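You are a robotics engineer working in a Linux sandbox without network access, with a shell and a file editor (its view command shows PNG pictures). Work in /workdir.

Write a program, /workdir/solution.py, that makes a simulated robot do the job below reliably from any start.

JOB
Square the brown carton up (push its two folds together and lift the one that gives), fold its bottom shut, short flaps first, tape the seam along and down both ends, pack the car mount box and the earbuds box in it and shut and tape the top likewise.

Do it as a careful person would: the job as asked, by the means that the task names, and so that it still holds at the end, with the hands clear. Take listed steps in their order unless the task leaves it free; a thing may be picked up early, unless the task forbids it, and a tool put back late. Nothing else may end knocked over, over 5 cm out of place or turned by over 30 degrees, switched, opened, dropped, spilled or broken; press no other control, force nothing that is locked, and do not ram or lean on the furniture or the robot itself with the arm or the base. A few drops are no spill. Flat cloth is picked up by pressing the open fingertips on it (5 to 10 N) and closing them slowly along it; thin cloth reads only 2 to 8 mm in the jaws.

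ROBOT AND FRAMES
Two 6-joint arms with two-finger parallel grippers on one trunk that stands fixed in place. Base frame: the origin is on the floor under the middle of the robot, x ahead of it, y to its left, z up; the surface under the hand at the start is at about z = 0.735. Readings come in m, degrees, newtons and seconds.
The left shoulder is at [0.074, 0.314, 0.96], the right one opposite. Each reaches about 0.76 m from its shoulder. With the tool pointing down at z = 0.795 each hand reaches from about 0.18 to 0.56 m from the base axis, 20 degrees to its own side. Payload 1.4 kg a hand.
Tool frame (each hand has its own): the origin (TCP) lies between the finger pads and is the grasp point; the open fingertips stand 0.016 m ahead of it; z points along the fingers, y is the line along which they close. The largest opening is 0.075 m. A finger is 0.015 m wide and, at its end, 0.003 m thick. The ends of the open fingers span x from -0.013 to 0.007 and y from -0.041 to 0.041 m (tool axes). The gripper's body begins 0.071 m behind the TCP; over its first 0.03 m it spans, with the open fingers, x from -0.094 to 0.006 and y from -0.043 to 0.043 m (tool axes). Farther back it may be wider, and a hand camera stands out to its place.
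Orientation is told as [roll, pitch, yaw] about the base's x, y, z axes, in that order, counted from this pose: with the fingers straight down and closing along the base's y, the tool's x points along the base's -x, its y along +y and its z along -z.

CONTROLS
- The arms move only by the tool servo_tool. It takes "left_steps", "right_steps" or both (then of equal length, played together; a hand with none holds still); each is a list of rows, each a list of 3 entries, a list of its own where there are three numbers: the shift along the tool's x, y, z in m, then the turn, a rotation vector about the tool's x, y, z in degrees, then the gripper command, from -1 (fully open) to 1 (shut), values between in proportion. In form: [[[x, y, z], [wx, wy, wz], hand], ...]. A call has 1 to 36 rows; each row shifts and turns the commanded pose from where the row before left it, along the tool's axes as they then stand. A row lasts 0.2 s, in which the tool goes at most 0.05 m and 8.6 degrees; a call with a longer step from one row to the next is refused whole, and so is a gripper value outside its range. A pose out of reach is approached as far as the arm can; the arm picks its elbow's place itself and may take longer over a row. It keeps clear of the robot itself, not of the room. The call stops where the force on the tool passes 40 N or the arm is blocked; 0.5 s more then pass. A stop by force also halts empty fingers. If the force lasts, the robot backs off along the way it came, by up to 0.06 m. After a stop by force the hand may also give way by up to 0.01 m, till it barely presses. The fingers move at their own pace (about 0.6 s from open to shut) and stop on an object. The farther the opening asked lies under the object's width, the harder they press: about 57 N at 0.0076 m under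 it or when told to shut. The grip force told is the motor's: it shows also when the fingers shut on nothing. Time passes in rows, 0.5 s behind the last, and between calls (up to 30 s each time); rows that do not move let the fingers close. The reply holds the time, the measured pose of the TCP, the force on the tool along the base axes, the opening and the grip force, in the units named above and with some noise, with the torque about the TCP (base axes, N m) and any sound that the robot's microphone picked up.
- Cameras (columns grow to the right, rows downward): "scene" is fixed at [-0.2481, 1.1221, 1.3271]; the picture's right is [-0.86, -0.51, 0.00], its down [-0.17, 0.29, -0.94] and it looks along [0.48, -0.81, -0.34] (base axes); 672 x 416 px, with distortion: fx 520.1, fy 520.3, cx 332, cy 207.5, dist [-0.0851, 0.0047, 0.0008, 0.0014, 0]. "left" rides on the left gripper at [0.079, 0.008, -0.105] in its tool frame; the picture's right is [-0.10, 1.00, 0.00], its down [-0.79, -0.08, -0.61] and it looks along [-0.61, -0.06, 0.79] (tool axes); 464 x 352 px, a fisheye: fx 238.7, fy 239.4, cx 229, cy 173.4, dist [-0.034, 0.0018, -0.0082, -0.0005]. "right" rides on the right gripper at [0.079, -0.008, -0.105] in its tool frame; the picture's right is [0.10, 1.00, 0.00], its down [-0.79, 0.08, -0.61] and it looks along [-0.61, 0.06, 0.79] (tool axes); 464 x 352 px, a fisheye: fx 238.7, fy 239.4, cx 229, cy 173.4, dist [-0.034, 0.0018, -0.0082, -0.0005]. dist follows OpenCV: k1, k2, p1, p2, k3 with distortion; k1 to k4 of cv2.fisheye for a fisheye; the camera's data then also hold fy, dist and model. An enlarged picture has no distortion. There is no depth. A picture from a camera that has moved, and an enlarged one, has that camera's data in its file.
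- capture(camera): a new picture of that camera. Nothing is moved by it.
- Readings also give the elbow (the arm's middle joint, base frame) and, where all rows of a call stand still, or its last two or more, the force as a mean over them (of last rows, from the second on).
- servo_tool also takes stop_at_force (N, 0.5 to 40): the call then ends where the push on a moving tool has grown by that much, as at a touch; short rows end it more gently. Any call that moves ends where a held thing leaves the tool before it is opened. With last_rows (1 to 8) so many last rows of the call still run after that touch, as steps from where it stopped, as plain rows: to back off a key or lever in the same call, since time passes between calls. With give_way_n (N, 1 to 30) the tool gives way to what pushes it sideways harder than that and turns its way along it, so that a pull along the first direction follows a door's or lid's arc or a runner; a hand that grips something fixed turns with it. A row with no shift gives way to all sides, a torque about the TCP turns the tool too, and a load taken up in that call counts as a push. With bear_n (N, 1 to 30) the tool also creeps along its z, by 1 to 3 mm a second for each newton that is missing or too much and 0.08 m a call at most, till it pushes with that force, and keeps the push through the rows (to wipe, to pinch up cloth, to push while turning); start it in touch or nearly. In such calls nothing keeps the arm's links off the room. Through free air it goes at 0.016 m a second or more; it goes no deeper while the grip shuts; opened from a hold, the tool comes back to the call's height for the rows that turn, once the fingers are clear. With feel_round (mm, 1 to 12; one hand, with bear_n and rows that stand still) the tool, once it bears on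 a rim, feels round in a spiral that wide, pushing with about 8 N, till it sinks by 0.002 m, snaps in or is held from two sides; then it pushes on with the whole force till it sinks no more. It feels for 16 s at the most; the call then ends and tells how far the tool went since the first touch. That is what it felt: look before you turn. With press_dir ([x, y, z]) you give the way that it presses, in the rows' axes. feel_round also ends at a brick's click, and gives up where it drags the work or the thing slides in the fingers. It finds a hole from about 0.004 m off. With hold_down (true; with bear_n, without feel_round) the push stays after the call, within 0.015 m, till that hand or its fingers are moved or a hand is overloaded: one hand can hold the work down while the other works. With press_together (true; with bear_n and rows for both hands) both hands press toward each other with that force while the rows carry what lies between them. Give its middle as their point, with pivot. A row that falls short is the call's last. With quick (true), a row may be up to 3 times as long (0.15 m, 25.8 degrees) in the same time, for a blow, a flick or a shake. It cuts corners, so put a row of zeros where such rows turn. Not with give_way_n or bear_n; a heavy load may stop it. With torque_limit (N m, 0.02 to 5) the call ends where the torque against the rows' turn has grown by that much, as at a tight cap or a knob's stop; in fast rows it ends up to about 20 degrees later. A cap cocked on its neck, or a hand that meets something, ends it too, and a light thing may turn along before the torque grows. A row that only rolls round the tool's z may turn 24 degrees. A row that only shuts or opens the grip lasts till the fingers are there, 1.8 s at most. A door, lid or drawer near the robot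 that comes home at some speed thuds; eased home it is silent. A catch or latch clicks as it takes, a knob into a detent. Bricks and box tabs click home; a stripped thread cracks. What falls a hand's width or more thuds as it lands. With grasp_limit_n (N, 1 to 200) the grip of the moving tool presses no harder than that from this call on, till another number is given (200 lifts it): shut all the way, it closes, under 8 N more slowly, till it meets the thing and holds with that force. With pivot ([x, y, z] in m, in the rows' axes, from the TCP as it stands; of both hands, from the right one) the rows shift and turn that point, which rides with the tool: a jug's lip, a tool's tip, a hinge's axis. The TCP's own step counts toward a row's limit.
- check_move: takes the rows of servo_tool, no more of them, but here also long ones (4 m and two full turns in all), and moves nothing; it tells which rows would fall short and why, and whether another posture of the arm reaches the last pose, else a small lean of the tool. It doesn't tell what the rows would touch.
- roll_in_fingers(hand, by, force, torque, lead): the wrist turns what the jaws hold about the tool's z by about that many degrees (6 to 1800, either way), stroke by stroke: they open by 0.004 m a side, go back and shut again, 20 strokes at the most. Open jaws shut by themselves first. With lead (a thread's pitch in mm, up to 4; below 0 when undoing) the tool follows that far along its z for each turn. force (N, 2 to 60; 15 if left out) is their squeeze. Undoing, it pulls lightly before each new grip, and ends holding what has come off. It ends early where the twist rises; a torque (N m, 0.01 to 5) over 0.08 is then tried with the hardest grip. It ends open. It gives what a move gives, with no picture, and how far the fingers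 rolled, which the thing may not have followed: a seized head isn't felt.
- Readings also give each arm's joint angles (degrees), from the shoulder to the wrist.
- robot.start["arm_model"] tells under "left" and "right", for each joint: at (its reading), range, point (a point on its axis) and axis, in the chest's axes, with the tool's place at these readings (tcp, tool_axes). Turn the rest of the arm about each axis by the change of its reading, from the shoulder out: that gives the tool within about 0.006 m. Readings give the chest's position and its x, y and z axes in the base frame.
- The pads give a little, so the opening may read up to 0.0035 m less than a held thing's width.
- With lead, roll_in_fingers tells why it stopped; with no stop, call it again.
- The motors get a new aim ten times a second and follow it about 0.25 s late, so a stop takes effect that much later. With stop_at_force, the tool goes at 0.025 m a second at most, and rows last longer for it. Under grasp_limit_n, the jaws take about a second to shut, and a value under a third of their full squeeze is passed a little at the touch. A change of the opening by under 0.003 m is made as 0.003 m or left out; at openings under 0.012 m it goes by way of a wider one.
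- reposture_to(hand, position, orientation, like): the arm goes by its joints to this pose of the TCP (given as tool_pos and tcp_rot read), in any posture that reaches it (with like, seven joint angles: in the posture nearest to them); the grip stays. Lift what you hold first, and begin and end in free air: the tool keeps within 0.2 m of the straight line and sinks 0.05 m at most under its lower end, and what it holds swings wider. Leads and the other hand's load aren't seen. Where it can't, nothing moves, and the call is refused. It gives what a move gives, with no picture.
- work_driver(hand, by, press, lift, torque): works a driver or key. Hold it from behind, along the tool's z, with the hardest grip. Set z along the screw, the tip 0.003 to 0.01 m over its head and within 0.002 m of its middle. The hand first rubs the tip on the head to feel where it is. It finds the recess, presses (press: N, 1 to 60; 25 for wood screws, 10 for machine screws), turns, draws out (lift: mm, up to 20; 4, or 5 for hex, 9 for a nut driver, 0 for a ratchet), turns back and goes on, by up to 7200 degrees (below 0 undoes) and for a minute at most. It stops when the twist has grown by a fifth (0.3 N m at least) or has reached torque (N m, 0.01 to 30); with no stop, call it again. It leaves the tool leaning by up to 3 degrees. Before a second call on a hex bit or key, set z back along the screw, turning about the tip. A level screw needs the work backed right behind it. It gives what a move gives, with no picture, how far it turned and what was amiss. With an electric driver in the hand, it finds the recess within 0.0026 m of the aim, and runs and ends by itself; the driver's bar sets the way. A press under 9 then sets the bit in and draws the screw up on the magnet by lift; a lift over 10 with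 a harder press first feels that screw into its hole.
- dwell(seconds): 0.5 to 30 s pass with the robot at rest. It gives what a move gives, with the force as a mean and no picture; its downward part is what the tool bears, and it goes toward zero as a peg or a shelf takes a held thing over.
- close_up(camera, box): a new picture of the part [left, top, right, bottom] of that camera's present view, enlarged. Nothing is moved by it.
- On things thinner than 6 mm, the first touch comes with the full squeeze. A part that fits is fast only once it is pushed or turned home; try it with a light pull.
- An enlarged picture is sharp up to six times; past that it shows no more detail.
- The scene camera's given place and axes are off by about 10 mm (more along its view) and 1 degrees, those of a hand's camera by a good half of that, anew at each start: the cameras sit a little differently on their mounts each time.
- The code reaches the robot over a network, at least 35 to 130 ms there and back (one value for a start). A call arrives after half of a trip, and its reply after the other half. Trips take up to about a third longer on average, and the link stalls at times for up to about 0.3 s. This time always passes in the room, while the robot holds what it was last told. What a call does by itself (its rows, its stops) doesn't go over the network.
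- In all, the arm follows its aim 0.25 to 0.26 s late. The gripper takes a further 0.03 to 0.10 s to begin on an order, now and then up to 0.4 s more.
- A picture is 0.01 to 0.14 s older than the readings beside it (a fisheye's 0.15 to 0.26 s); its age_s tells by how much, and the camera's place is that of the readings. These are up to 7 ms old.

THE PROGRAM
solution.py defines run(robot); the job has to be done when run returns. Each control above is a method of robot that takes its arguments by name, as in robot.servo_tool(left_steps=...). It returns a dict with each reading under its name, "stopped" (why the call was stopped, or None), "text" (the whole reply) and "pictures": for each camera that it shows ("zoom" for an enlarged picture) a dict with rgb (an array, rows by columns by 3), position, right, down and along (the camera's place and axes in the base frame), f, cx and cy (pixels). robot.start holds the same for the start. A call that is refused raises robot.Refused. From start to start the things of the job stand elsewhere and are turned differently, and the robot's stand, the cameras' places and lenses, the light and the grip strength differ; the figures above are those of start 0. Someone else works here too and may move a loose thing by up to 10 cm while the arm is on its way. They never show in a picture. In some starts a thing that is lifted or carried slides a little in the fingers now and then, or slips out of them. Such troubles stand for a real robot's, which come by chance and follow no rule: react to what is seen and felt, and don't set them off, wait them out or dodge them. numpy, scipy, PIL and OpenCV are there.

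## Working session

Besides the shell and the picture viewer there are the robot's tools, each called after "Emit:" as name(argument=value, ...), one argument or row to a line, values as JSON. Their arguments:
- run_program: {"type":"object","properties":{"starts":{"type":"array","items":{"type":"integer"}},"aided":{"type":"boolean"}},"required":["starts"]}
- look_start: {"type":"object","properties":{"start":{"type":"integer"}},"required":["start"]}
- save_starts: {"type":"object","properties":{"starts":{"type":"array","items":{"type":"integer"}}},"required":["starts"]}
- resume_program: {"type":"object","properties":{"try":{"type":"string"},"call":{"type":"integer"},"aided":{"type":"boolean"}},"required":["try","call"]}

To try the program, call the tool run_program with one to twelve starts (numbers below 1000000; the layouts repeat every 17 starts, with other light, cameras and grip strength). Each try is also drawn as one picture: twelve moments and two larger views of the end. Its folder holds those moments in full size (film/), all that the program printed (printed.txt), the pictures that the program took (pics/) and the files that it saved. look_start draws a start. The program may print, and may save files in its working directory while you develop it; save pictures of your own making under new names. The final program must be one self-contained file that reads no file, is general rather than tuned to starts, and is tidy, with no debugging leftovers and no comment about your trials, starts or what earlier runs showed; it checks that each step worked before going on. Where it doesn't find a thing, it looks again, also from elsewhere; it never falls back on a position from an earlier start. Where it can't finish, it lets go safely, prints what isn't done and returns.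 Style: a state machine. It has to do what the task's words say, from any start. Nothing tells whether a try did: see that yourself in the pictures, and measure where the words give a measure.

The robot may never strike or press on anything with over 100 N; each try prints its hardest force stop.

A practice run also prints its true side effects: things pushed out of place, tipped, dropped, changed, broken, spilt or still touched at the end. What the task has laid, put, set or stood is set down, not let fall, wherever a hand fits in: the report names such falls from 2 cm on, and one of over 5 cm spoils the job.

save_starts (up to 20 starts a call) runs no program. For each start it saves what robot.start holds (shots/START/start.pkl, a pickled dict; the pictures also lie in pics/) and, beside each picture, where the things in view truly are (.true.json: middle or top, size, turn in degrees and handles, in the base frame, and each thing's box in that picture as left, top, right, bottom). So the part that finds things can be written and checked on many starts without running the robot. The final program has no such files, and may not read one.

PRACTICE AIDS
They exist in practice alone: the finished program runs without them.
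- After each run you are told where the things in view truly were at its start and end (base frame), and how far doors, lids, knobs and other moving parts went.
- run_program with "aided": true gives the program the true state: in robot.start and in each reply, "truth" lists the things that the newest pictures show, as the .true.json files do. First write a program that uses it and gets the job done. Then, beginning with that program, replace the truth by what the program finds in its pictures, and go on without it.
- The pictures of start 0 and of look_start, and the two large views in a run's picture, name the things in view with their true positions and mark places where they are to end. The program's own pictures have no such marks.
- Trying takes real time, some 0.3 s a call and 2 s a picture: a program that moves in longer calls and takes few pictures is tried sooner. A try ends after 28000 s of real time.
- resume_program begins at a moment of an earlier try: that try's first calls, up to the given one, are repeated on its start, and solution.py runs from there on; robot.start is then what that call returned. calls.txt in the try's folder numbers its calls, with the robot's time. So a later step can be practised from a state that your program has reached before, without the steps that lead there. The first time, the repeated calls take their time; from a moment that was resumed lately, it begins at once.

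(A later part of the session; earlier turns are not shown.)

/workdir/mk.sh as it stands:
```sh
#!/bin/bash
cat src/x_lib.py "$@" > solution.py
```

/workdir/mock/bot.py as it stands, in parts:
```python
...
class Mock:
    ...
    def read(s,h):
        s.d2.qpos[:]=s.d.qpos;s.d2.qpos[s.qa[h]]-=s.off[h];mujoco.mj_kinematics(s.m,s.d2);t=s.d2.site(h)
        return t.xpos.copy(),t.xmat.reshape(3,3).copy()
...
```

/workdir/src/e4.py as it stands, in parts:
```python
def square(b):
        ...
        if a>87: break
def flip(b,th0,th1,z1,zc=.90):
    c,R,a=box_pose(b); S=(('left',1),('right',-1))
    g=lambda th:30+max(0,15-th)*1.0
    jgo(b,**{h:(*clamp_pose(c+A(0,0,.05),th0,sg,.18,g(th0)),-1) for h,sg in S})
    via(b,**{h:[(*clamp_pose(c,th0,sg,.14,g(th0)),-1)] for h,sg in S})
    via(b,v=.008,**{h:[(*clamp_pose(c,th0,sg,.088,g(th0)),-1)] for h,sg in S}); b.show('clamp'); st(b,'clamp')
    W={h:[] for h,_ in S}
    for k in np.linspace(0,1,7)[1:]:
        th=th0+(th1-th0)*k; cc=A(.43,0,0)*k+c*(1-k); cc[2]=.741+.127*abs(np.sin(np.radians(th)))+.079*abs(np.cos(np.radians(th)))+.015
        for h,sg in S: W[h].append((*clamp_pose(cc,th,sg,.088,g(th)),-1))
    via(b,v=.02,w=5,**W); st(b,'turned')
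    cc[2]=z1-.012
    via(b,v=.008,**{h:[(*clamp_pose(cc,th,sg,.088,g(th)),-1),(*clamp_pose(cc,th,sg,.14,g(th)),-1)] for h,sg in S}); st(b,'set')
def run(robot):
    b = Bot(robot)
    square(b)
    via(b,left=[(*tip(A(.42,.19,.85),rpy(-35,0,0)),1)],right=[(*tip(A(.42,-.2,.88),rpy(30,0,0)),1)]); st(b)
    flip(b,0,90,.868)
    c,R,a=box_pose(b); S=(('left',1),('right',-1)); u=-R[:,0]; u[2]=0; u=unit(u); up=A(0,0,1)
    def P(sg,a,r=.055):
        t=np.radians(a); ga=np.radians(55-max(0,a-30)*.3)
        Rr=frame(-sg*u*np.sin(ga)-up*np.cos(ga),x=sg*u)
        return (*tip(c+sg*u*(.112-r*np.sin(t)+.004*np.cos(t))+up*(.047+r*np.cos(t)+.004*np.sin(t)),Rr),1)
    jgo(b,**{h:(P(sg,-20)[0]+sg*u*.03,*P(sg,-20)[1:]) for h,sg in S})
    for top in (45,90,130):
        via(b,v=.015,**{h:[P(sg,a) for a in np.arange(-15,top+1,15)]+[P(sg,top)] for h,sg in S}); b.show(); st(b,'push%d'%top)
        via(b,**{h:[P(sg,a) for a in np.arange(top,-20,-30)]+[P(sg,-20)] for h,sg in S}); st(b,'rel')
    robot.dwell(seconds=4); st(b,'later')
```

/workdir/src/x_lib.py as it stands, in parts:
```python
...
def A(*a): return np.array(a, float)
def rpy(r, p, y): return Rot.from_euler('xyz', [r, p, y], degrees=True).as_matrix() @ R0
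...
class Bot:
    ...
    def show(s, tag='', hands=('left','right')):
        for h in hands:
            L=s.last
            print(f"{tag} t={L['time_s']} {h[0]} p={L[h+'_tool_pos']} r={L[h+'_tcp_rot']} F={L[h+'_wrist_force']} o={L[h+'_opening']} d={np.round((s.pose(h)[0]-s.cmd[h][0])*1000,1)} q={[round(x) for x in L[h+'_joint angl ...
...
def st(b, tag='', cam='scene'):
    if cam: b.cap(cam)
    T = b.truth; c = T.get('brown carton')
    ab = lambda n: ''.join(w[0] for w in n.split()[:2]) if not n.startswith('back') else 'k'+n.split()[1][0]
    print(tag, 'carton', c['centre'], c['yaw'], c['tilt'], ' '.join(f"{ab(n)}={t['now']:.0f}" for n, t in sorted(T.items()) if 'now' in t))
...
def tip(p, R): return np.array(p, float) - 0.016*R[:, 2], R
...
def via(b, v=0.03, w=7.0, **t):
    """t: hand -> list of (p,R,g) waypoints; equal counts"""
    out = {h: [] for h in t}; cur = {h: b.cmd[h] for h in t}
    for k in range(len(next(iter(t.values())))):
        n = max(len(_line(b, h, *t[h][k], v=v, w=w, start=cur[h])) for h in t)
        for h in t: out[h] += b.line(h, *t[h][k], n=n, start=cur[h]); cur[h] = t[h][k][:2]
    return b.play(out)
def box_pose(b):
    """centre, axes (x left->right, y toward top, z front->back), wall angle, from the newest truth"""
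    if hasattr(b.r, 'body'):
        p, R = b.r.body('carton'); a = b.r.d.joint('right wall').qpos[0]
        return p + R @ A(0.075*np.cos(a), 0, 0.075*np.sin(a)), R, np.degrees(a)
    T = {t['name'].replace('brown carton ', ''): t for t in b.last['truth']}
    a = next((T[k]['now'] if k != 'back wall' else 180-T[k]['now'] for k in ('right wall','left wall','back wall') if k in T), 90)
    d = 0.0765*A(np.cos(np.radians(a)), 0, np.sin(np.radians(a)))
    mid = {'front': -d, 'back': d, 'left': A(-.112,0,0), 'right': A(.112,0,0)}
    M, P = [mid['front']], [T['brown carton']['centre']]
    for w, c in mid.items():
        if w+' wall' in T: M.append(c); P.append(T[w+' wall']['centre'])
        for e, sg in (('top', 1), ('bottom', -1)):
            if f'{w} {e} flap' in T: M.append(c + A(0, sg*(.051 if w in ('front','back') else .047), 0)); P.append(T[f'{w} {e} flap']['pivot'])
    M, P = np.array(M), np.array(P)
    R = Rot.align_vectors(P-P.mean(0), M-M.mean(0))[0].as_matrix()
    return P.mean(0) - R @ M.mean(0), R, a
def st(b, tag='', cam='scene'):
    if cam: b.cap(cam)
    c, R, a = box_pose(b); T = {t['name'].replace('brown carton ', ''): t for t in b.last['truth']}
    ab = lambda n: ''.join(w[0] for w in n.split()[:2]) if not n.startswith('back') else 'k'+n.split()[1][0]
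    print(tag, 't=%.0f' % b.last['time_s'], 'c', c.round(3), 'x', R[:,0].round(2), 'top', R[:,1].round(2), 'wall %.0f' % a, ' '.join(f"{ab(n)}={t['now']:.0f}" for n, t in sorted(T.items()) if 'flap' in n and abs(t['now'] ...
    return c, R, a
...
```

Emit:
run_program(
  starts=[0],
  aided=true,
)

```text
start 0: the program crashed; ended at 18 s after 11 calls; force stops 0; side effects: parcel board is still touched; carton right is still touched; carton left is still touched; picture: runs/009_start0/film.png
truly, at the start (base frame, m): brown carton middle [0.435, -0.01, 0.743], turned -90.0 degrees; car mount box middle [0.335, 0.272, 0.765], turned -138.0 degrees; brown carton inside top [0.39, -0.01, 0.819], turned -90.0 degrees; earbuds box middle [0.555, 0.281, 0.757], turned 176.0 degrees; red tape gun middle [0.479, -0.436, 0.77], turned 10.0 degrees; brown carton right bottom flap middle [0.35, -0.196, 0.745], turned to -0.0 degrees (shut 90.0, open 0.0); brown carton back bottom flap middle [0.346, -0.16, 0.752], turned to 0.0 degrees (shut 90.0, open 0.0); short pink lead middle [0.519, 0.688, 0.737]; brown carton back wall middle [0.435, -0.16, 0.752], turned to 178.0 degrees (shut 90.0, open 0.0); short blue lead middle [0.519, 0.773, 0.737]; narrow pink plug middle [0.602, 0.669, 0.739], turned -90.0 degrees; brown carton back top flap middle [0.524, -0.16, 0.752], turned to 0.0 degrees (shut 90.0, open 0.0); wide pink plug middle [0.601, 0.709, 0.739], turned -90.0 degrees; short white lead middle [0.519, 0.858, 0.737]; narrow blue plug middle [0.602, 0.754, 0.739], turned -90.0 degrees; wide blue plug middle [0.601, 0.794, 0.739], turned -90.0 degrees
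truly, at the end (base frame, m): brown carton middle [0.438, -0.012, 0.745], turned -89.0 degrees; car mount box middle [0.335, 0.272, 0.765], turned -138.0 degrees; brown carton inside top [0.394, -0.013, 0.822], turned -89.0 degrees; earbuds box middle [0.555, 0.281, 0.757], turned 176.0 degrees; brown carton left wall middle [0.437, 0.075, 0.818], turned to 71.0 degrees (shut 90.0, open 0.0); brown carton right wall middle [0.441, -0.149, 0.816], turned to 71.0 degrees (shut 90.0, open 0.0); brown carton left top flap middle [0.522, 0.076, 0.818], turned to -0.0 degrees (shut 90.0, open 0.0); brown carton left bottom flap middle [0.352, 0.073, 0.819], turned to -0.0 degrees (shut 90.0, open 0.0); brown carton right bottom flap middle [0.356, -0.15, 0.817], turned to -0.0 degrees (shut 90.0, open 0.0); brown carton back wall middle [0.44, -0.062, 0.89], turned to 109.0 degrees (shut 90.0, open 0.0); brown carton back top flap middle [0.529, -0.06, 0.889], turned to 0.0 degrees (shut 90.0, open 0.0); brown carton front top flap middle [0.527, -0.011, 0.744], turned to 0.1 degrees (shut 90.0, open 0.0); brown carton back bottom flap middle [0.351, -0.063, 0.891], turned to -0.0 degrees (shut 90.0, open 0.0); brown carton front bottom flap middle [0.349, -0.014, 0.745], turned to 0.1 degrees (shut 90.0, open 0.0); packing board middle [0.485, -0.085, 0.738], turned -90.0 degrees; red tape gun middle [0.479, -0.436, 0.77], turned 10.0 degrees
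truly, parts that move: brown carton right bottom flap turns from 90 (shut) to 0 (open) degrees: -0 at the start, -0 to -0 on the way, -0 at the end; brown carton back bottom flap turns from 90 (shut) to 0 (open) degrees: 0 at the start, 0 to 0 on the way, -0 at the end; brown carton back wall turns from 90 (shut) to 0 (open) degrees: 178 at the start, 109 to 178 on the way, 109 at the end; brown carton back top flap turns from 90 (shut) to 0 (open) degrees: 0 at the start, 0 to 0 on the way, 0 at the end; brown carton left wall turns from 90 (shut) to 0 (open) degrees: 2 at the start, 2 to 71 on the way, 71 at the end; brown carton left top flap turns from 90 (shut) to 0 (open) degrees: 0 at the start, 0 to 0 on the way, -0 at the end; brown carton left bottom flap turns from 90 (shut) to 0 (open) degrees: 0 at the start, 0 to 0 on the way, -0 at the end; brown carton front top flap turns from 90 (shut) to 0 (open) degrees: 0 at the start, 0 to 0.1 on the way, 0.1 at the end
k1 d=0.373 t=9.1 r p=[0.4406, -0.2699, 0.7875] r=[11.4, -1.3, -0.1] F=[-4.0, -13.4, 0.5] o=0.0 d=[  5.6 -56.9 -15.3] q=[0, 43, 0, 90, 45, 79, 0] 
k2 d=0.372 t=10.3 r p=[0.4413, -0.2682, 0.7926] r=[8.5, -1.4, -0.4] F=[-0.8, -15.2, -1.5] o=0.0 d=[  6.3 -70.2 -18.2] q=[1, 42, 0, 90, 46, 82, 1] 
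k3 d=0.370 t=11.5 r p=[0.4416, -0.2659, 0.8] r=[6.0, -1.5, -0.5] F=[-0.7, -17.5, -0.9] o=0.0 d=[  6.6 -82.9 -18.8] q=[2, 42, 0, 90, 47, 84, 3] 
k4 d=0.369 t=12.8 r p=[0.4424, -0.2634, 0.808] r=[3.4, -1.5, -0.5] F=[-0.1, -19.5, 0.8] o=0.0 d=[  7.4 -95.4 -18.8] q=[4, 41, 0, 88, 49, 87, 4] 
k5 d=0.368 t=14.1 r p=[0.4431, -0.2607, 0.8182] r=[1.0, -1.5, -0.6] F=[1.0, -21.7, 1.7] o=0.0 d=[   8.1 -107.7  -16.6] q=[5, 40, 0, 87, 51, 89, 6] 
k6 d=0.366 t=15.3 r p=[0.4442, -0.2577, 0.8264] r=[-1.3, -1.6, -0.6] F=[-0.3, -24.6, 1.7] o=0.0 d=[   9.2 -119.7  -16.4] q=[6, 40, 0, 86, 53, 91, 7] 
k7 d=0.366 t=16.6 r p=[0.4449, -0.2545, 0.8358] r=[-3.5, -1.7, -0.7] F=[-3.4, -26.6, 4.0] o=0.0 d=[   9.9 -131.5  -15. ] q=[7, 40, 0, 84, 55, 94, 8] 
k8 d=0.330 t=17.8 r p=[0.4447, -0.2032, 0.8792] r=[3.1, -3.7, -0.8] F=[-0.5, -17.6, 19.4] o=0.0 d=[  9.7 -95.2  20.4] q=[12, 36, 0, 80, 60, 88, 13] 
Traceback (most recent call last):
  File "solution.py", line 196, in run
    square(b)
    ~~~~~~^^^
  File "solution.py", line 173, in square
    c,R,a=st(b,'popped')
          ~~^^^^^^^^^^^^
  File "solution.py", line 157, in st
    c, R, a = box_pose(b); T = {t['name'].replace('brown carton ', ''): t for t in b.last['truth']}
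              ~~~~~~~~^^^
  File "solution.py", line 141, in box_pose
    p, R = b.r.body('carton'); a = b.r.d.joint('right wall').qpos[0]
           ~~~~~~~~^^^^^^^^^^
TypeError: Robot.__getattr__.<locals>.call() takes 0 positional arguments but 1 was given
```

```bash
cd /workdir; sed -i "s/if hasattr(b.r, 'body'):/if type(b.r).__name__ == 'Mock':/" src/x_lib.py; ./mk.sh src/e4.py
```

```text
(no output)
```

Emit:
run_program(
  starts=[0],
  aided=true,
)

```text
start 0: the program ran to its end; ended at 72 s after 48 calls; force stops 0; side effects: carton right is still touched; carton back is still touched; carton front top is still touched; picture: runs/010_start0/film.png
truly, at the start (base frame, m): brown carton middle [0.435, -0.01, 0.743], turned -90.0 degrees; car mount box middle [0.335, 0.272, 0.765], turned -138.0 degrees; brown carton inside top [0.39, -0.01, 0.819], turned -90.0 degrees; earbuds box middle [0.555, 0.281, 0.757], turned 176.0 degrees; red tape gun middle [0.479, -0.436, 0.77], turned 10.0 degrees; brown carton right bottom flap middle [0.35, -0.196, 0.745], turned to -0.0 degrees (shut 90.0, open 0.0); brown carton back bottom flap middle [0.346, -0.16, 0.752], turned to 0.0 degrees (shut 90.0, open 0.0); short pink lead middle [0.519, 0.688, 0.737]; brown carton back wall middle [0.435, -0.16, 0.752], turned to 178.0 degrees (shut 90.0, open 0.0); short blue lead middle [0.519, 0.773, 0.737]; narrow pink plug middle [0.602, 0.669, 0.739], turned -90.0 degrees; brown carton back top flap middle [0.524, -0.16, 0.752], turned to 0.0 degrees (shut 90.0, open 0.0); wide pink plug middle [0.601, 0.709, 0.739], turned -90.0 degrees; short white lead middle [0.519, 0.858, 0.737]; narrow blue plug middle [0.602, 0.754, 0.739],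 turned -90.0 degrees; wide blue plug middle [0.601, 0.794, 0.739], turned -90.0 degrees
truly, at the end (base frame, m): brown carton middle [0.438, 0.075, 0.913], turned -90.0 degrees; car mount box middle [0.335, 0.272, 0.765], turned -137.0 degrees; brown carton inside top [0.379, 0.058, 0.848], turned -90.0 degrees; earbuds box middle [0.555, 0.281, 0.757], turned 176.0 degrees; brown carton left top flap middle [0.403, 0.129, 0.979], turned to -1.8 degrees (shut 90.0, open 0.0); brown carton front top flap middle [0.408, 0.097, 0.994], turned to 2.2 degrees (shut 90.0, open 0.0); brown carton right wall middle [0.435, -0.104, 0.96], turned to 2.0 degrees (shut 90.0, open 0.0); brown carton left wall middle [0.431, 0.108, 0.902], turned to 2.0 degrees (shut 90.0, open 0.0); brown carton back wall middle [0.429, -0.07, 0.949], turned to 178.0 degrees (shut 90.0, open 0.0); brown carton right top flap middle [0.408, -0.083, 1.038], turned to -0.1 degrees (shut 90.0, open 0.0); brown carton right bottom flap middle [0.463, -0.125, 0.882], turned to 0.7 degrees (shut 90.0, open 0.0); brown carton back top flap middle [0.401, -0.049, 1.03], turned to 0.5 degrees (shut 90.0, open 0.0); brown carton back bottom flap middle [0.458, -0.092, 0.868], turned to -0.7 degrees (shut 90.0, open 0.0); brown carton left bottom flap middle [0.459, 0.088, 0.824], turned to -0.0 degrees (shut 90.0, open 0.0); brown carton front bottom flap middle [0.467, 0.053, 0.832], turned to -1.3 degrees (shut 90.0, open 0.0); packing board middle [0.485, -0.085, 0.738], turned -90.0 degrees
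truly, parts that move: brown carton right bottom flap turns from 90 (shut) to 0 (open) degrees: -0 at the start, -0 to 2.7 on the way, 0.7 at the end; brown carton back bottom flap turns from 90 (shut) to 0 (open) degrees: 0 at the start, -10.5 to 0 on the way, -0.7 at the end; brown carton back wall turns from 90 (shut) to 0 (open) degrees: 178 at the start, 72.4 to 178 on the way, 178 at the end; brown carton back top flap turns from 90 (shut) to 0 (open) degrees: 0 at the start, -0.6 to 0.5 on the way, 0.5 at the end; brown carton left wall turns from 90 (shut) to 0 (open) degrees: 2 at the start, 2 to 107.6 on the way, 2 at the end; brown carton left top flap turns from 90 (shut) to 0 (open) degrees: 0 at the start, -5 to 0 on the way, -1.8 at the end; brown carton left bottom flap turns from 90 (shut) to 0 (open) degrees: 0 at the start, -13.6 to 2.9 on the way, -0 at the end; brown carton front top flap turns from 90 (shut) to 0 (open) degrees: 0 at the start, 0 to 7.1 on the way, 2.2 at the end
[ 1.   -0.02  0.02] wall 108 
rel t=28 c [ 0.433 -0.001  0.82 ] x [ 0.   -1.   -0.01] top [1. 0. 0.] wall 87 
 t=30 c [ 0.426 -0.025  0.799] x [ 0.03 -1.   -0.  ] top [1.   0.03 0.  ] wall 46 
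clamp t=36.2 l p=[0.4502, 0.1134, 0.8145] r=[-68.5, 17.5, 58.4] F=[0.0, 18.5, 5.6] o=0.0745 d=[34.  39.1  9.9] q=[11, 47, 0, 144, -78, 64, 98] 
clamp t=36.2 r p=[0.4325, -0.153, 0.8122] r=[67.3, 20.4, -54.0] F=[-4.3, -17.3, 6.8] o=0.0745 d=[ 16.3 -28.6   7.6] q=[1, 46, 0, 145, -73, 50, 93] 
clamp t=36 c [ 0.452 -0.026  0.793] x [-0.05 -1.   -0.  ] top [ 1.   -0.05  0.  ] wall 40 rb=3
turned t=42 c [0.411 0.018 0.867] x [ 0.07 -1.   -0.  ] top [ 0.39  0.03 -0.92] wall 23 kb=-1 ft=7 lt=-5 rb=2
set t=45 c [ 0.407 -0.01   0.875] x [-0.05 -0.98 -0.17] top [ 0.42  0.14 -0.9 ] wall 26 kb=-1 ft=2 lt=-1 rb=1
 t=53.3 l p=[0.4057, 0.078, 0.9705] r=[-1.9, -50.8, -91.6] F=[-0.9, 1.2, -0.9] o=0.0 d=[-5.5  0.2 -2.9] q=[19, 18, 0, 93, 52, 41, -66] 
 t=53.3 r p=[0.3411, -0.0799, 1.0299] r=[53.2, -53.5, 40.5] F=[4.7, -5.5, 15.3] o=0.0299 d=[-61.9  18.7  56.5] q=[14, 11, 0, 98, 58, 21, -46] 
push45 t=53 c [0.231 0.03  0.985] x [ 0.65 -0.7   0.28] top [0.34 0.6  0.72] wall 2 kb=-10 fb=15 ft=1 lb=-14 lt=-1
STOPPED stopped in row 4 (right hand): the arm was blocked; the commanded pose is now the measured one
rel t=56 c [0.241 0.031 0.994] x [ 0.32 -0.9   0.3 ] top [0.6  0.44 0.67] wall 2 kb=-1 fb=6 ft=1 lb=-5 lt=-1
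 t=59.7 l p=[0.4412, 0.0809, 0.9701] r=[9.7, -36.0, -95.2] F=[-0.1, 12.2, 9.7] o=0.0 d=[31.  24.7 31.8] q=[24, 20, 0, 86, 50, 60, -62] 
 t=59.7 r p=[0.4428, -0.0924, 0.9685] r=[-20.3, -35.8, 105.5] F=[-10.7, -17.1, 7.8] o=0.0075 d=[ 38.8 -15.5  30.2] q=[22, 14, 0, 97, 41, 60, -69] 
push90 t=60 c [0.45  0.071 0.913] x [-0.04 -0.93  0.37] top [-0.38  0.36  0.85] wall 2 fb=-6 ft=4 lb=3 lt=-4
rel t=62 c [0.432 0.002 0.93 ] x [ 0.01 -0.97  0.26] top [-0.32  0.24  0.92] wall 2 fb=-1 ft=2 lb=1 lt=-2
 t=64.8 l p=[0.4369, 0.1112, 0.9621] r=[8.0, -22.1, -89.8] F=[-1.4, 20.3, 21.9] o=0.0 d=[26.4 47.6 58.3] q=[25, 22, 0, 83, 58, 74, -60] 
 t=64.8 r p=[0.4465, -0.0857, 0.9763] r=[-19.0, -34.9, 105.3] F=[-14.2, -29.3, 16.8] o=0.0082 d=[42.9 -1.3 72.5] q=[23, 16, 0, 92, 45, 60, -69] 
push130 t=65 c [0.443 0.077 0.922] x [ 0.02 -0.92  0.4 ] top [-0.37  0.36  0.85] wall 2 fb=5 ft=4 lb=-4 lt=-4
rel t=67 c [0.433 0.002 0.93 ] x [ 0.   -0.97  0.26] top [-0.32  0.24  0.91] wall 2 fb=-1 ft=2 lt=-2
later t=67 c [0.433 0.002 0.93 ] x [ 0.   -0.97  0.26] top [-0.32  0.24  0.91] wall 2 fb=-1 ft=2 lt=-2
```

```bash
cd /workdir; cut -c1-220 runs/010_start0/printed.txt | tail -n +9; cat runs/010_start0/calls.txt | cut -c1-100
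```

```text
popped t=18 c [ 0.438 -0.05   0.808] x [ 0.02 -1.   -0.01] top [ 1.    0.02 -0.  ] wall 58 
push t=20 c [ 0.43  -0.013  0.83 ] x [-0.03 -1.    0.09] top [ 1.   -0.03  0.01] wall 83 
rel t=21 c [ 0.433 -0.039  0.821] x [-0.01 -1.    0.07] top [ 1.   -0.01 -0.  ] wall 63 
push t=23 c [0.431 0.005 0.826] x [-0.01 -1.    0.05] top [ 1.   -0.01  0.02] wall 92 
rel t=24 c [ 0.434 -0.023  0.822] x [ 0.01 -1.    0.05] top [1.   0.01 0.01] wall 70 
push t=27 c [0.43  0.026 0.82 ] x [-0.02 -1.    0.01] top [ 1.   -0.02  0.02] wall 108 
rel t=28 c [ 0.433 -0.001  0.82 ] x [ 0.   -1.   -0.01] top [1. 0. 0.] wall 87 
 t=30 c [ 0.426 -0.025  0.799] x [ 0.03 -1.   -0.  ] top [1.   0.03 0.  ] wall 46 
clamp t=36.2 l p=[0.4502, 0.1134, 0.8145] r=[-68.5, 17.5, 58.4] F=[0.0, 18.5, 5.6] o=0.0745 d=[34.  39.1  9.9] q=[11, 47, 0, 144, -78, 64, 98] 
clamp t=36.2 r p=[0.4325, -0.153, 0.8122] r=[67.3, 20.4, -54.0] F=[-4.3, -17.3, 6.8] o=0.0745 d=[ 16.3 -28.6   7.6] q=[1, 46, 0, 145, -73, 50, 93] 
clamp t=36 c [ 0.452 -0.026  0.793] x [-0.05 -1.   -0.  ] top [ 1.   -0.05  0.  ] wall 40 rb=3
turned t=42 c [0.411 0.018 0.867] x [ 0.07 -1.   -0.  ] top [ 0.39  0.03 -0.92] wall 23 kb=-1 ft=7 lt=-5 rb=2
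set t=45 c [ 0.407 -0.01   0.875] x [-0.05 -0.98 -0.17] top [ 0.42  0.14 -0.9 ] wall 26 kb=-1 ft=2 lt=-1 rb=1
 t=53.3 l p=[0.4057, 0.078, 0.9705] r=[-1.9, -50.8, -91.6] F=[-0.9, 1.2, -0.9] o=0.0 d=[-5.5  0.2 -2.9] q=[19, 18, 0, 93, 52, 41, -66] 
 t=53.3 r p=[0.3411, -0.0799, 1.0299] r=[53.2, -53.5, 40.5] F=[4.7, -5.5, 15.3] o=0.0299 d=[-61.9  18.7  56.5] q=[14, 11, 0, 98, 58, 21, -46] 
push45 t=53 c [0.231 0.03  0.985] x [ 0.65 -0.7   0.28] top [0.34 0.6  0.72] wall 2 kb=-10 fb=15 ft=1 lb=-14 lt=-1
STOPPED stopped in row 4 (right hand): the arm was blocked; the commanded pose is now the measured one
rel t=56 c [0.241 0.031 0.994] x [ 0.32 -0.9   0.3 ] top [0.6  0.44 0.67] wall 2 kb=-1 fb=6 ft=1 lb=-5 lt=-1
 t=59.7 l p=[0.4412, 0.0809, 0.9701] r=[9.7, -36.0, -95.2] F=[-0.1, 12.2, 9.7] o=0.0 d=[31.  24.7 31.8] q=[24, 20, 0, 86, 50, 60, -62] 
 t=59.7 r p=[0.4428, -0.0924, 0.9685] r=[-20.3, -35.8, 105.5] F=[-10.7, -17.1, 7.8] o=0.0075 d=[ 38.8 -15.5  30.2] q=[22, 14, 0, 97, 41, 60, -69] 
push90 t=60 c [0.45  0.071 0.913] x [-0.04 -0.93  0.37] top [-0.38  0.36  0.85] wall 2 fb=-6 ft=4 lb=3 lt=-4
rel t=62 c [0.432 0.002 0.93 ] x [ 0.01 -0.97  0.26] top [-0.32  0.24  0.92] wall 2 fb=-1 ft=2 lb=1 lt=-2
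 t=64.8 l p=[0.4369, 0.1112, 0.9621] r=[8.0, -22.1, -89.8] F=[-1.4, 20.3, 21.9] o=0.0 d=[26.4 47.6 58.3] q=[25, 22, 0, 83, 58, 74, -60] 
 t=64.8 r p=[0.4465, -0.0857, 0.9763] r=[-19.0, -34.9, 105.3] F=[-14.2, -29.3, 16.8] o=0.0082 d=[42.9 -1.3 72.5] q=[23, 16, 0, 92, 45, 60, -69] 
push130 t=65 c [0.443 0.077 0.922] x [ 0.02 -0.92  0.4 ] top [-0.37  0.36  0.85] wall 2 fb=5 ft=4 lb=-4 lt=-4
rel t=67 c [0.433 0.002 0.93 ] x [ 0.   -0.97  0.26] top [-0.32  0.24  0.91] wall 2 fb=-1 ft=2 lt=-2
later t=67 c [0.433 0.002 0.93 ] x [ 0.   -0.97  0.26] top [-0.32  0.24  0.91] wall 2 fb=-1 ft=2 lt=-2
1 4.4 s servo_tool
2 7.8 s servo_tool
3 9.1 s servo_tool
4 10.3 s servo_tool
5 11.5 s servo_tool
6 12.8 s servo_tool
7 14.1 s servo_tool
8 15.3 s servo_tool
9 16.6 s servo_tool
10 17.8 s servo_tool
11 17.9 s capture
12 20.1 s servo_tool
13 20.3 s capture
14 21.3 s servo_tool
15 21.4 s capture
16 23.3 s servo_tool
17 23.4 s capture
18 24.5 s servo_tool
19 24.6 s capture
20 26.7 s servo_tool
21 26.8 s capture
22 28.0 s servo_tool
23 28.1 s capture
24 29.7 s servo_tool
25 29.9 s capture
26 32.9 s servo_tool
27 34.2 s servo_tool
28 36.2 s servo_tool
29 36.4 s capture
30 41.6 s servo_tool
31 41.7 s capture
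32 44.6 s servo_tool
33 44.7 s capture
34 51.1 s servo_tool
35 53.3 s servo_tool
36 53.5 s capture
37 55.5 s servo_tool
38 55.6 s capture
39 59.7 s servo_tool
40 59.8 s capture
41 61.8 s servo_tool
42 62.0 s capture
43 64.8 s servo_tool
44 64.9 s capture
45 67.4 s servo_tool
46 67.5 s capture
47 72.2 s dwell
48 72.3 s capture
```

View /workdir/runs/010_start0/film.png

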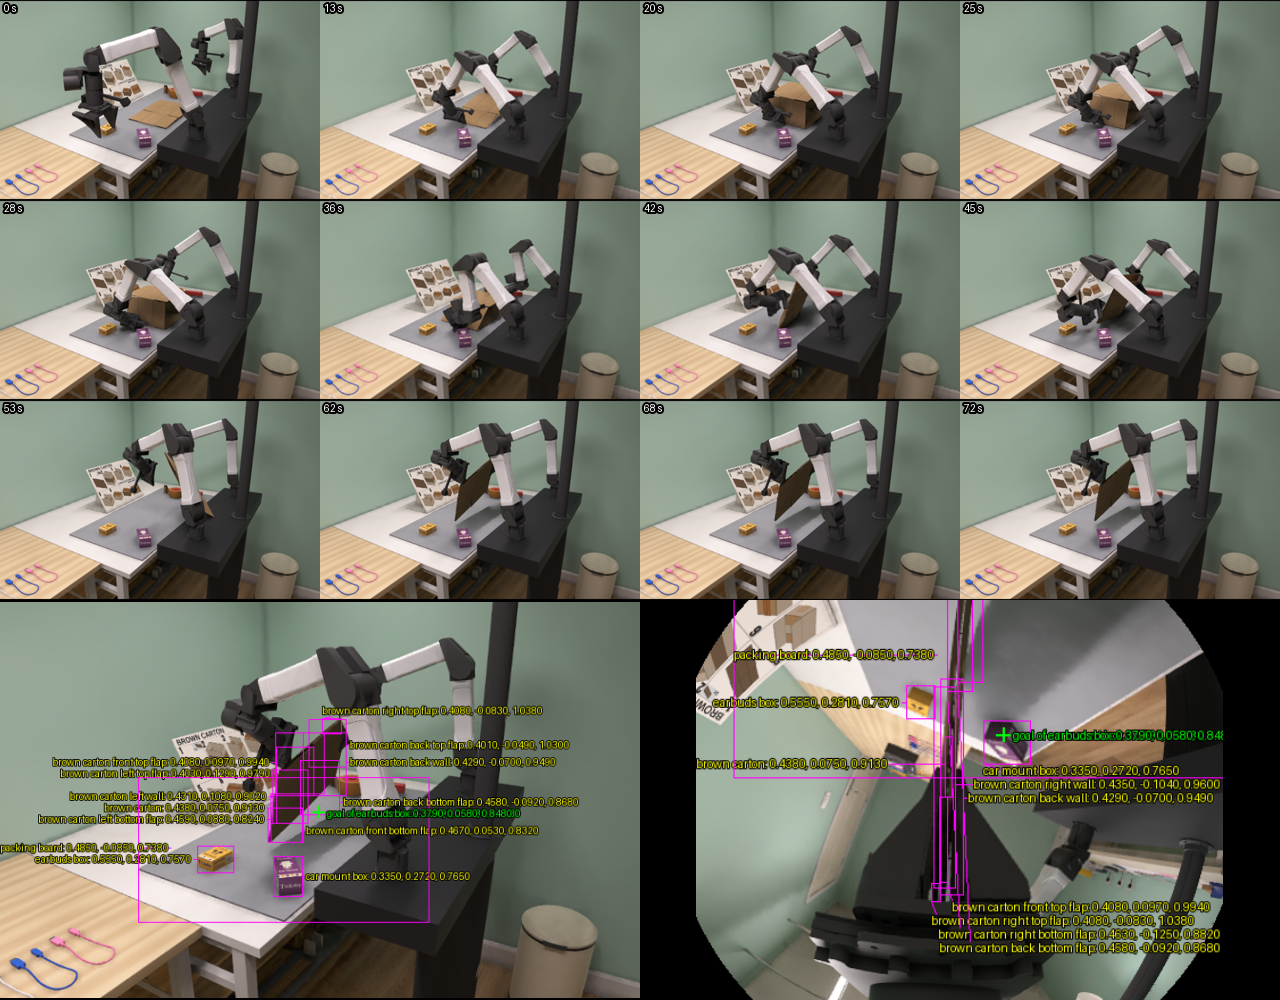

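```bash
cd /workdir; cat src/e2.py; cut -c1-200 runs/006_start0/printed.txt | tail -40; cat runs/006_start0/calls.txt | tr '\n' ';'
```

```text
def run(robot):
    b = Bot(robot)
    RL=rpy(-32,0,0); RR=rpy(15,0,0)
    b.go2((A(0.435,0.125,0.86),RL,1),(A(0.435,-0.295,0.86),RR,1))
    b.go2((A(0.435,0.125,0.775),RL,1),(A(0.435,-0.295,0.775),RR,1))
    b.go2((A(0.435,0.125,0.749),RL,1),(A(0.435,-0.295,0.753),RR,1),v=0.005)
    b.go2((A(0.435,0.095,0.749),RL,1),(A(0.435,-0.265,0.753),RR,1),v=0.005)
    for a,push in ((0,0.015),(8,0.015),(16,0.015),(30,0.015),(50,0.015),(70,0.015),(90,0.015),(110,0.015),(125,0.015)):
        t=np.radians(a)
        p=A(0.435,-0.12-0.15*np.cos(t)+push+0.005,0.753+0.15*np.sin(t)-min(0.015,a*0.001))
        b.go2((A(0.435,0.09,0.749),rpy(-32-max(0,a-80)*0.7,0,0),1),(p,RR,1),v=0.008); b.show('a%d'%a); st(b)
    b.go('right',p+A(0,-0.12,0.03)); st(b)
    b.go('left',A(0.435,0.18,0.8)); st(b)
    robot.dwell(seconds=10); st(b)
a0 t=9.9 l p=[0.4319, 0.0993, 0.7526] r=[-31.4, 0.5, -0.1] F=[-4.2, 4.8, 2.8] o=0.0 d=[-3.1  9.3  3.6] q=[15, 51, 0, 92, 28, 60, 18] 
a0 t=9.9 r p=[0.4381, -0.2757, 0.7573] r=[11.4, -0.2, -0.7] F=[-1.5, -7.3, 5.4] o=0.0 d=[  3.1 -25.7   4.3] q=[-1, 47, 0, 91, 41, 79, -1] 
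 carton [0.435, -0.014, 0.743] -90.0 0 kb=0 kt=0 kw=178 fb=0 ft=0 lb=0 lt=0 lw=2 rb=-0
a8 t=11.1 l p=[0.4324, 0.0996, 0.7524] r=[-31.3, 0.4, -0.1] F=[-1.1, 3.8, 2.1] o=0.0 d=[-2.6  9.6  3.4] q=[15, 51, 0, 92, 28, 60, 18] 
a8 t=11.1 r p=[0.438, -0.2751, 0.7579] r=[10.6, -0.3, -0.4] F=[4.7, -6.7, -1.9] o=0.0 d=[  3.  -26.6  -8. ] q=[-1, 47, 0, 91, 41, 79, 0] 
 carton [0.435, -0.014, 0.743] -90.0 0 kb=0 kt=0 kw=178 fb=0 ft=0 lb=0 lt=0 lw=2 rb=-0
a16 t=12.3 l p=[0.4324, 0.0999, 0.7522] r=[-31.2, 0.4, 0.0] F=[-2.7, 4.7, 3.5] o=0.0 d=[-2.6  9.9  3.2] q=[15, 51, 0, 92, 29, 60, 18] 
a16 t=12.3 r p=[0.4372, -0.2744, 0.769] r=[9.4, -0.3, -0.3] F=[0.3, -6.9, -1.3] o=0.0 d=[  2.2 -30.2 -10.3] q=[0, 46, 0, 91, 43, 81, 0] 
 carton [0.435, -0.014, 0.746] -90.0 2 kb=0 kt=0 kw=178 fb=0 ft=0 lb=0 lt=0 lw=2 rb=-0
a30 t=14.0 l p=[0.4323, 0.1003, 0.7523] r=[-31.1, 0.4, 0.1] F=[1.3, 6.0, 2.5] o=0.0 d=[-2.7 10.3  3.3] q=[15, 51, 0, 92, 29, 60, 18] 
a30 t=14.0 r p=[0.4361, -0.2708, 0.8001] r=[7.6, -0.2, -0.4] F=[-0.6, -9.1, -1.5] o=0.0 d=[  1.1 -40.9 -12.9] q=[1, 42, 0, 90, 48, 82, 1] 
 carton [0.435, -0.012, 0.755] -90.0 7 kb=0 kt=0 kw=178 fb=0 ft=0 lb=0 lt=0 lw=2 rb=-0
a50 t=16.2 l p=[0.4324, 0.1019, 0.7519] r=[-30.9, 0.6, 0.3] F=[-1.5, 6.1, 4.4] o=0.0 d=[-2.6 11.9  2.9] q=[15, 51, 0, 92, 29, 60, 18] 
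a50 t=16.2 r p=[0.4368, -0.2602, 0.8441] r=[2.9, -0.3, -0.5] F=[1.1, -13.7, 1.5] o=0.0 d=[  1.8 -63.8  -8.8] q=[4, 38, 0, 85, 56, 87, 5] 
 carton [0.435, -0.009, 0.768] -90.0 13 kb=0 kt=0 kw=178 fb=0 ft=0 lb=0 lt=0 lw=2 rb=-0
a70 t=18.4 l p=[0.4326, 0.1051, 0.7516] r=[-30.5, 0.8, 0.6] F=[-0.8, 7.1, 4.0] o=0.0 d=[-2.4 15.1  2.6] q=[15, 51, 0, 92, 29, 60, 18] 
a70 t=18.4 r p=[0.4375, -0.2468, 0.8733] r=[-3.4, -0.3, -0.4] F=[0.5, -17.5, 3.8] o=0.0 d=[  2.5 -95.5  -5.7] q=[8, 37, 0, 80, 63, 93, 9] 
 carton [0.435, -0.003, 0.777] -90.0 18 kb=0 kt=0 kw=178 fb=0 ft=0 lb=0 lt=0 lw=2 rb=-0
a90 t=20.6 l p=[0.4342, 0.1191, 0.7504] r=[-33.3, 1.3, 2.1] F=[-0.7, 10.6, 5.7] o=0.0 d=[-0.8 29.1  1.4] q=[12, 51, 0, 93, 28, 58, 17] 
a90 t=20.6 r p=[0.4433, -0.2198, 0.9027] r=[-8.0, -2.6, -0.5] F=[-4.4, -24.6, 7.8] o=0.0 d=[   8.3 -119.8   14.7] q=[14, 38, 0, 72, 70, 98, 14] 
 carton [0.439, 0.014, 0.786] -89.0 23 kb=0 kt=0 kw=178 fb=0 ft=0 lb=0 lt=0 lw=2 rb=-0
STOPPED stopped in row 7 (left hand): the force on the tool passed its limit at 40 N (the readings are from after the stop); the commanded pose is now the measured one
a110 t=22.7 l p=[0.4537, 0.1288, 0.7472] r=[-42.1, -2.8, 3.4] F=[0.4, -0.7, 0.0] o=0.0 d=[0. 0. 0.] q=[8, 53, 0, 95, 20, 49, 15] stopped in row 7 (left hand): the force on the tool passed its limit at
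a110 t=22.7 r p=[0.4375, -0.1676, 0.8887] r=[-6.9, -0.9, -0.2] F=[1.8, 0.0, 0.6] o=0.0 d=[0. 0. 0.] q=[20, 42, 0, 68, 72, 97, 20] stopped in row 7 (left hand): the force on the tool passed its limit a
 carton [0.443, 0.011, 0.743] -92.0 0 kb=-0 kt=-0 kw=113 fb=0 ft=0 lb=-0 lt=-0 lw=67 rb=-0 rw=67
a125 t=27.6 l p=[0.4422, 0.1021, 0.748] r=[-61.9, -0.6, 1.9] F=[0.4, 5.6, 1.7] o=0.0 d=[ 7.2 12.1 -1. ] q=[7, 59, 0, 96, 8, 29, 18] 
a125 t=27.6 r p=[0.4297, -0.0416, 0.8669] r=[10.6, 1.3, -0.3] F=[-1.4, -8.7, 3.0] o=0.0 d=[ -5.3 -27.6   6. ] q=[29, 49, 0, 62, 65, 80, 29] 
 carton [0.431, -0.014, 0.749] -92.0 3 kb=-0 kt=-0 kw=45 fb=0 ft=0 lb=-0 lt=-0 lw=135 rb=-0 rw=135
 carton [0.43, -0.018, 0.748] -92.0 3 kb=-0 kt=-0 kw=79 fb=0 ft=0 lb=-0 lt=-0 lw=101 rb=-0 rt=-0 rw=101
 carton [0.426, -0.014, 0.743] -89.0 0 kb=-0 kt=-0 kw=84 fb=0 ft=0 lb=-0 lt=-0 lw=96 rb=-0 rt=-0 rw=96
 carton [0.426, -0.014, 0.743] -89.0 0 kb=-0 kt=-0 kw=84 fb=0 ft=0 lb=-0 lt=-0 lw=96 rb=-0 rt=-0 rw=96
1 4.0 s servo_tool;2 5.2 s servo_tool;3 7.1 s servo_tool;4 8.9 s servo_tool;5 9.9 s servo_tool;6 10.1 s capture;7 11.1 s servo_tool;8 11.2 s capture;9 12.3 s servo_tool;10 12.4 s capture;11 14.0 s servo_tool;12 14.1 s capture;13 16.2 s servo_tool;14 16.3 s capture;15 18.4 s servo_tool;16 18.5 s capture;17 20.6 s servo_tool;18 20.7 s capture;19 22.7 s servo_tool;20 22.8 s capture;21 27.6 s servo_tool;22 27.9 s capture;23 29.5 s servo_tool;24 29.7 s capture;25 31.1 s servo_tool;26 31.3 s capture;27 41.9 s dwell;28 42.1 s capture;
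```

```bash
cd /workdir; python3 - <<'E'
s=open('src/e4.py').read()
i=s.index('def flip'); j=s.index('def run')
flip=s[i:j]
run=s[j:]
new='''
def overbend(b):
    c,R,a=st(b,'s0'); x=c[0]
    B=c+R@A(.112-.0765*np.cos(np.radians(a)),0,-.0765*np.sin(np.radians(a)))
    def P(a): t=np.radians(a); return A(x,B[1]-.14*np.cos(t)-.004*np.sin(t),.743+.14*np.sin(t))
    RR=rpy(12,-5,0)
    via(b,v=.015,left=[(*tip(A(x,B[1]+.222,.737),rpy(-62,0,0)),1)]*4,right=[(*tip(P(t),RR),1) for t in (90,110,130,145)]); b.show(); st(b,'push')
    via(b,v=.015,right=[(*tip(P(110),RR),1),(*tip(P(90)+A(0,-.04,0),RR),1)]); st(b,'rel')
'''
run=run.replace("    square(b)\n","    overbend(b)\n")
run=run.replace("    flip(b,0,90,.868)","    if box_pose(b)[2]<80: return\n    flip(b,0,90,.868)")
open('src/e5.py','w').write(new+flip+run)
E
./mk.sh src/e5.py
```

```text
(no output)
```

Emit:
resume_program(
  try="010_start0",
  call=23,
  aided=true,
)

```text
start 0: the program ran to its end; ended at 37 s after 7 calls; force stops 0; side effects: none; picture: runs/011_start0/film.png
truly, at the start (base frame, m): brown carton middle [0.435, -0.01, 0.743], turned -90.0 degrees; car mount box middle [0.335, 0.272, 0.765], turned -138.0 degrees; brown carton inside top [0.39, -0.01, 0.819], turned -90.0 degrees; earbuds box middle [0.555, 0.281, 0.757], turned 176.0 degrees; red tape gun middle [0.479, -0.436, 0.77], turned 10.0 degrees; brown carton right bottom flap middle [0.35, -0.196, 0.745], turned to -0.0 degrees (shut 90.0, open 0.0); brown carton back bottom flap middle [0.346, -0.16, 0.752], turned to 0.0 degrees (shut 90.0, open 0.0); short pink lead middle [0.519, 0.688, 0.737]; brown carton back wall middle [0.435, -0.16, 0.752], turned to 178.0 degrees (shut 90.0, open 0.0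); short blue lead middle [0.519, 0.773, 0.737]; narrow pink plug middle [0.602, 0.669, 0.739], turned -90.0 degrees; brown carton back top flap middle [0.524, -0.16, 0.752], turned to 0.0 degrees (shut 90.0, open 0.0); wide pink plug middle [0.601, 0.709, 0.739], turned -90.0 degrees; short white lead middle [0.519, 0.858, 0.737]; narrow blue plug middle [0.602, 0.754, 0.739], turned -90.0 degrees; wide blue plug middle [0.601, 0.794, 0.739], turned -90.0 degrees
truly, at the end (base frame, m): brown carton middle [0.422, 0.017, 0.743], turned -90.0 degrees; car mount box middle [0.335, 0.273, 0.765], turned -138.0 degrees; brown carton inside top [0.378, 0.017, 0.819], turned -90.0 degrees; earbuds box middle [0.555, 0.281, 0.757], turned 176.0 degrees; brown carton left wall middle [0.422, 0.106, 0.817], turned to 72.0 degrees (shut 90.0, open 0.0); brown carton right wall middle [0.423, -0.118, 0.815], turned to 72.0 degrees (shut 90.0, open 0.0); brown carton left top flap middle [0.507, 0.106, 0.817], turned to -0.0 degrees (shut 90.0, open 0.0); brown carton left bottom flap middle [0.337, 0.105, 0.817], turned to -0.0 degrees (shut 90.0, open 0.0); brown carton right bottom flap middle [0.339, -0.118, 0.815], turned to -0.0 degrees (shut 90.0, open 0.0); brown carton right top flap middle [0.508, -0.117, 0.815], turned to -0.0 degrees (shut 90.0, open 0.0); brown carton back wall middle [0.423, -0.029, 0.889], turned to 108.0 degrees (shut 90.0, open 0.0); brown carton back bottom flap middle [0.334, -0.03, 0.889], turned to -0.0 degrees (shut 90.0, open 0.0); brown carton back top flap middle [0.512, -0.028, 0.889], turned to 0.0 degrees (shut 90.0, open 0.0); packing board middle [0.485, -0.085, 0.738], turned -90.0 degrees; brown carton front top flap middle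 [0.511, 0.018, 0.743], turned to 0.1 degrees (shut 90.0, open 0.0); brown carton front bottom flap middle [0.334, 0.016, 0.743], turned to 0.9 degrees (shut 90.0, open 0.0)
truly, parts that move: brown carton right bottom flap turns from 90 (shut) to 0 (open) degrees: -0 at the start, -0 to -0 on the way, -0 at the end; brown carton back bottom flap turns from 90 (shut) to 0 (open) degrees: 0 at the start, 0 to 0 on the way, -0 at the end; brown carton back wall turns from 90 (shut) to 0 (open) degrees: 178 at the start, 45 to 178 on the way, 108 at the end; brown carton back top flap turns from 90 (shut) to 0 (open) degrees: 0 at the start, 0 to 0 on the way, 0 at the end; brown carton left wall turns from 90 (shut) to 0 (open) degrees: 2 at the start, 2 to 135 on the way, 72 at the end; brown carton left top flap turns from 90 (shut) to 0 (open) degrees: 0 at the start, 0 to 0 on the way, -0 at the end; brown carton left bottom flap turns from 90 (shut) to 0 (open) degrees: 0 at the start, 0 to 0 on the way, -0 at the end; brown carton front top flap turns from 90 (shut) to 0 (open) degrees: 0 at the start, 0 to 0.1 on the way, 0.1 at the end
s0 t=28 c [ 0.433 -0.001  0.82 ] x [ 0.   -1.   -0.01] top [1. 0. 0.] wall 87 
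 t=31.7 l p=[0.4348, 0.1292, 0.7481] r=[-62.9, 1.3, 0.9] F=[-2.9, 1.6, 2.6] o=0.0 d=[2.  2.  3.6] q=[3, 60, 0, 94, 20, 27, 9] 
 t=31.7 r p=[0.4222, -0.0278, 0.8502] r=[7.8, -3.6, 0.3] F=[-4.0, -7.2, 1.0] o=0.0 d=[ -9.3 -27.9  11.3] q=[32, 47, 0, 69, 58, 85, 32] 
push t=32 c [0.423 0.066 0.808] x [-0.06 -1.   -0.06] top [ 1.   -0.06 -0.  ] wall 135 
rel t=35 c [ 0.425 -0.008  0.823] x [-0.02 -1.   -0.06] top [ 1.   -0.02 -0.  ] wall 75 
 t=37 c [ 0.423 -0.006  0.816] x [ 0.01 -1.   -0.  ] top [1.   0.01 0.  ] wall 72
```

```bash
cd /workdir; cut -c1-200 runs/011*/printed.txt | head -12
```

```text
s0 t=28 c [ 0.433 -0.001  0.82 ] x [ 0.   -1.   -0.01] top [1. 0. 0.] wall 87 
 t=31.7 l p=[0.4348, 0.1292, 0.7481] r=[-62.9, 1.3, 0.9] F=[-2.9, 1.6, 2.6] o=0.0 d=[2.  2.  3.6] q=[3, 60, 0, 94, 20, 27, 9] 
 t=31.7 r p=[0.4222, -0.0278, 0.8502] r=[7.8, -3.6, 0.3] F=[-4.0, -7.2, 1.0] o=0.0 d=[ -9.3 -27.9  11.3] q=[32, 47, 0, 69, 58, 85, 32] 
push t=32 c [0.423 0.066 0.808] x [-0.06 -1.   -0.06] top [ 1.   -0.06 -0.  ] wall 135 
rel t=35 c [ 0.425 -0.008  0.823] x [-0.02 -1.   -0.06] top [ 1.   -0.02 -0.  ] wall 75 
 t=37 c [ 0.423 -0.006  0.816] x [ 0.01 -1.   -0.  ] top [1.   0.01 0.  ] wall 72 
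```

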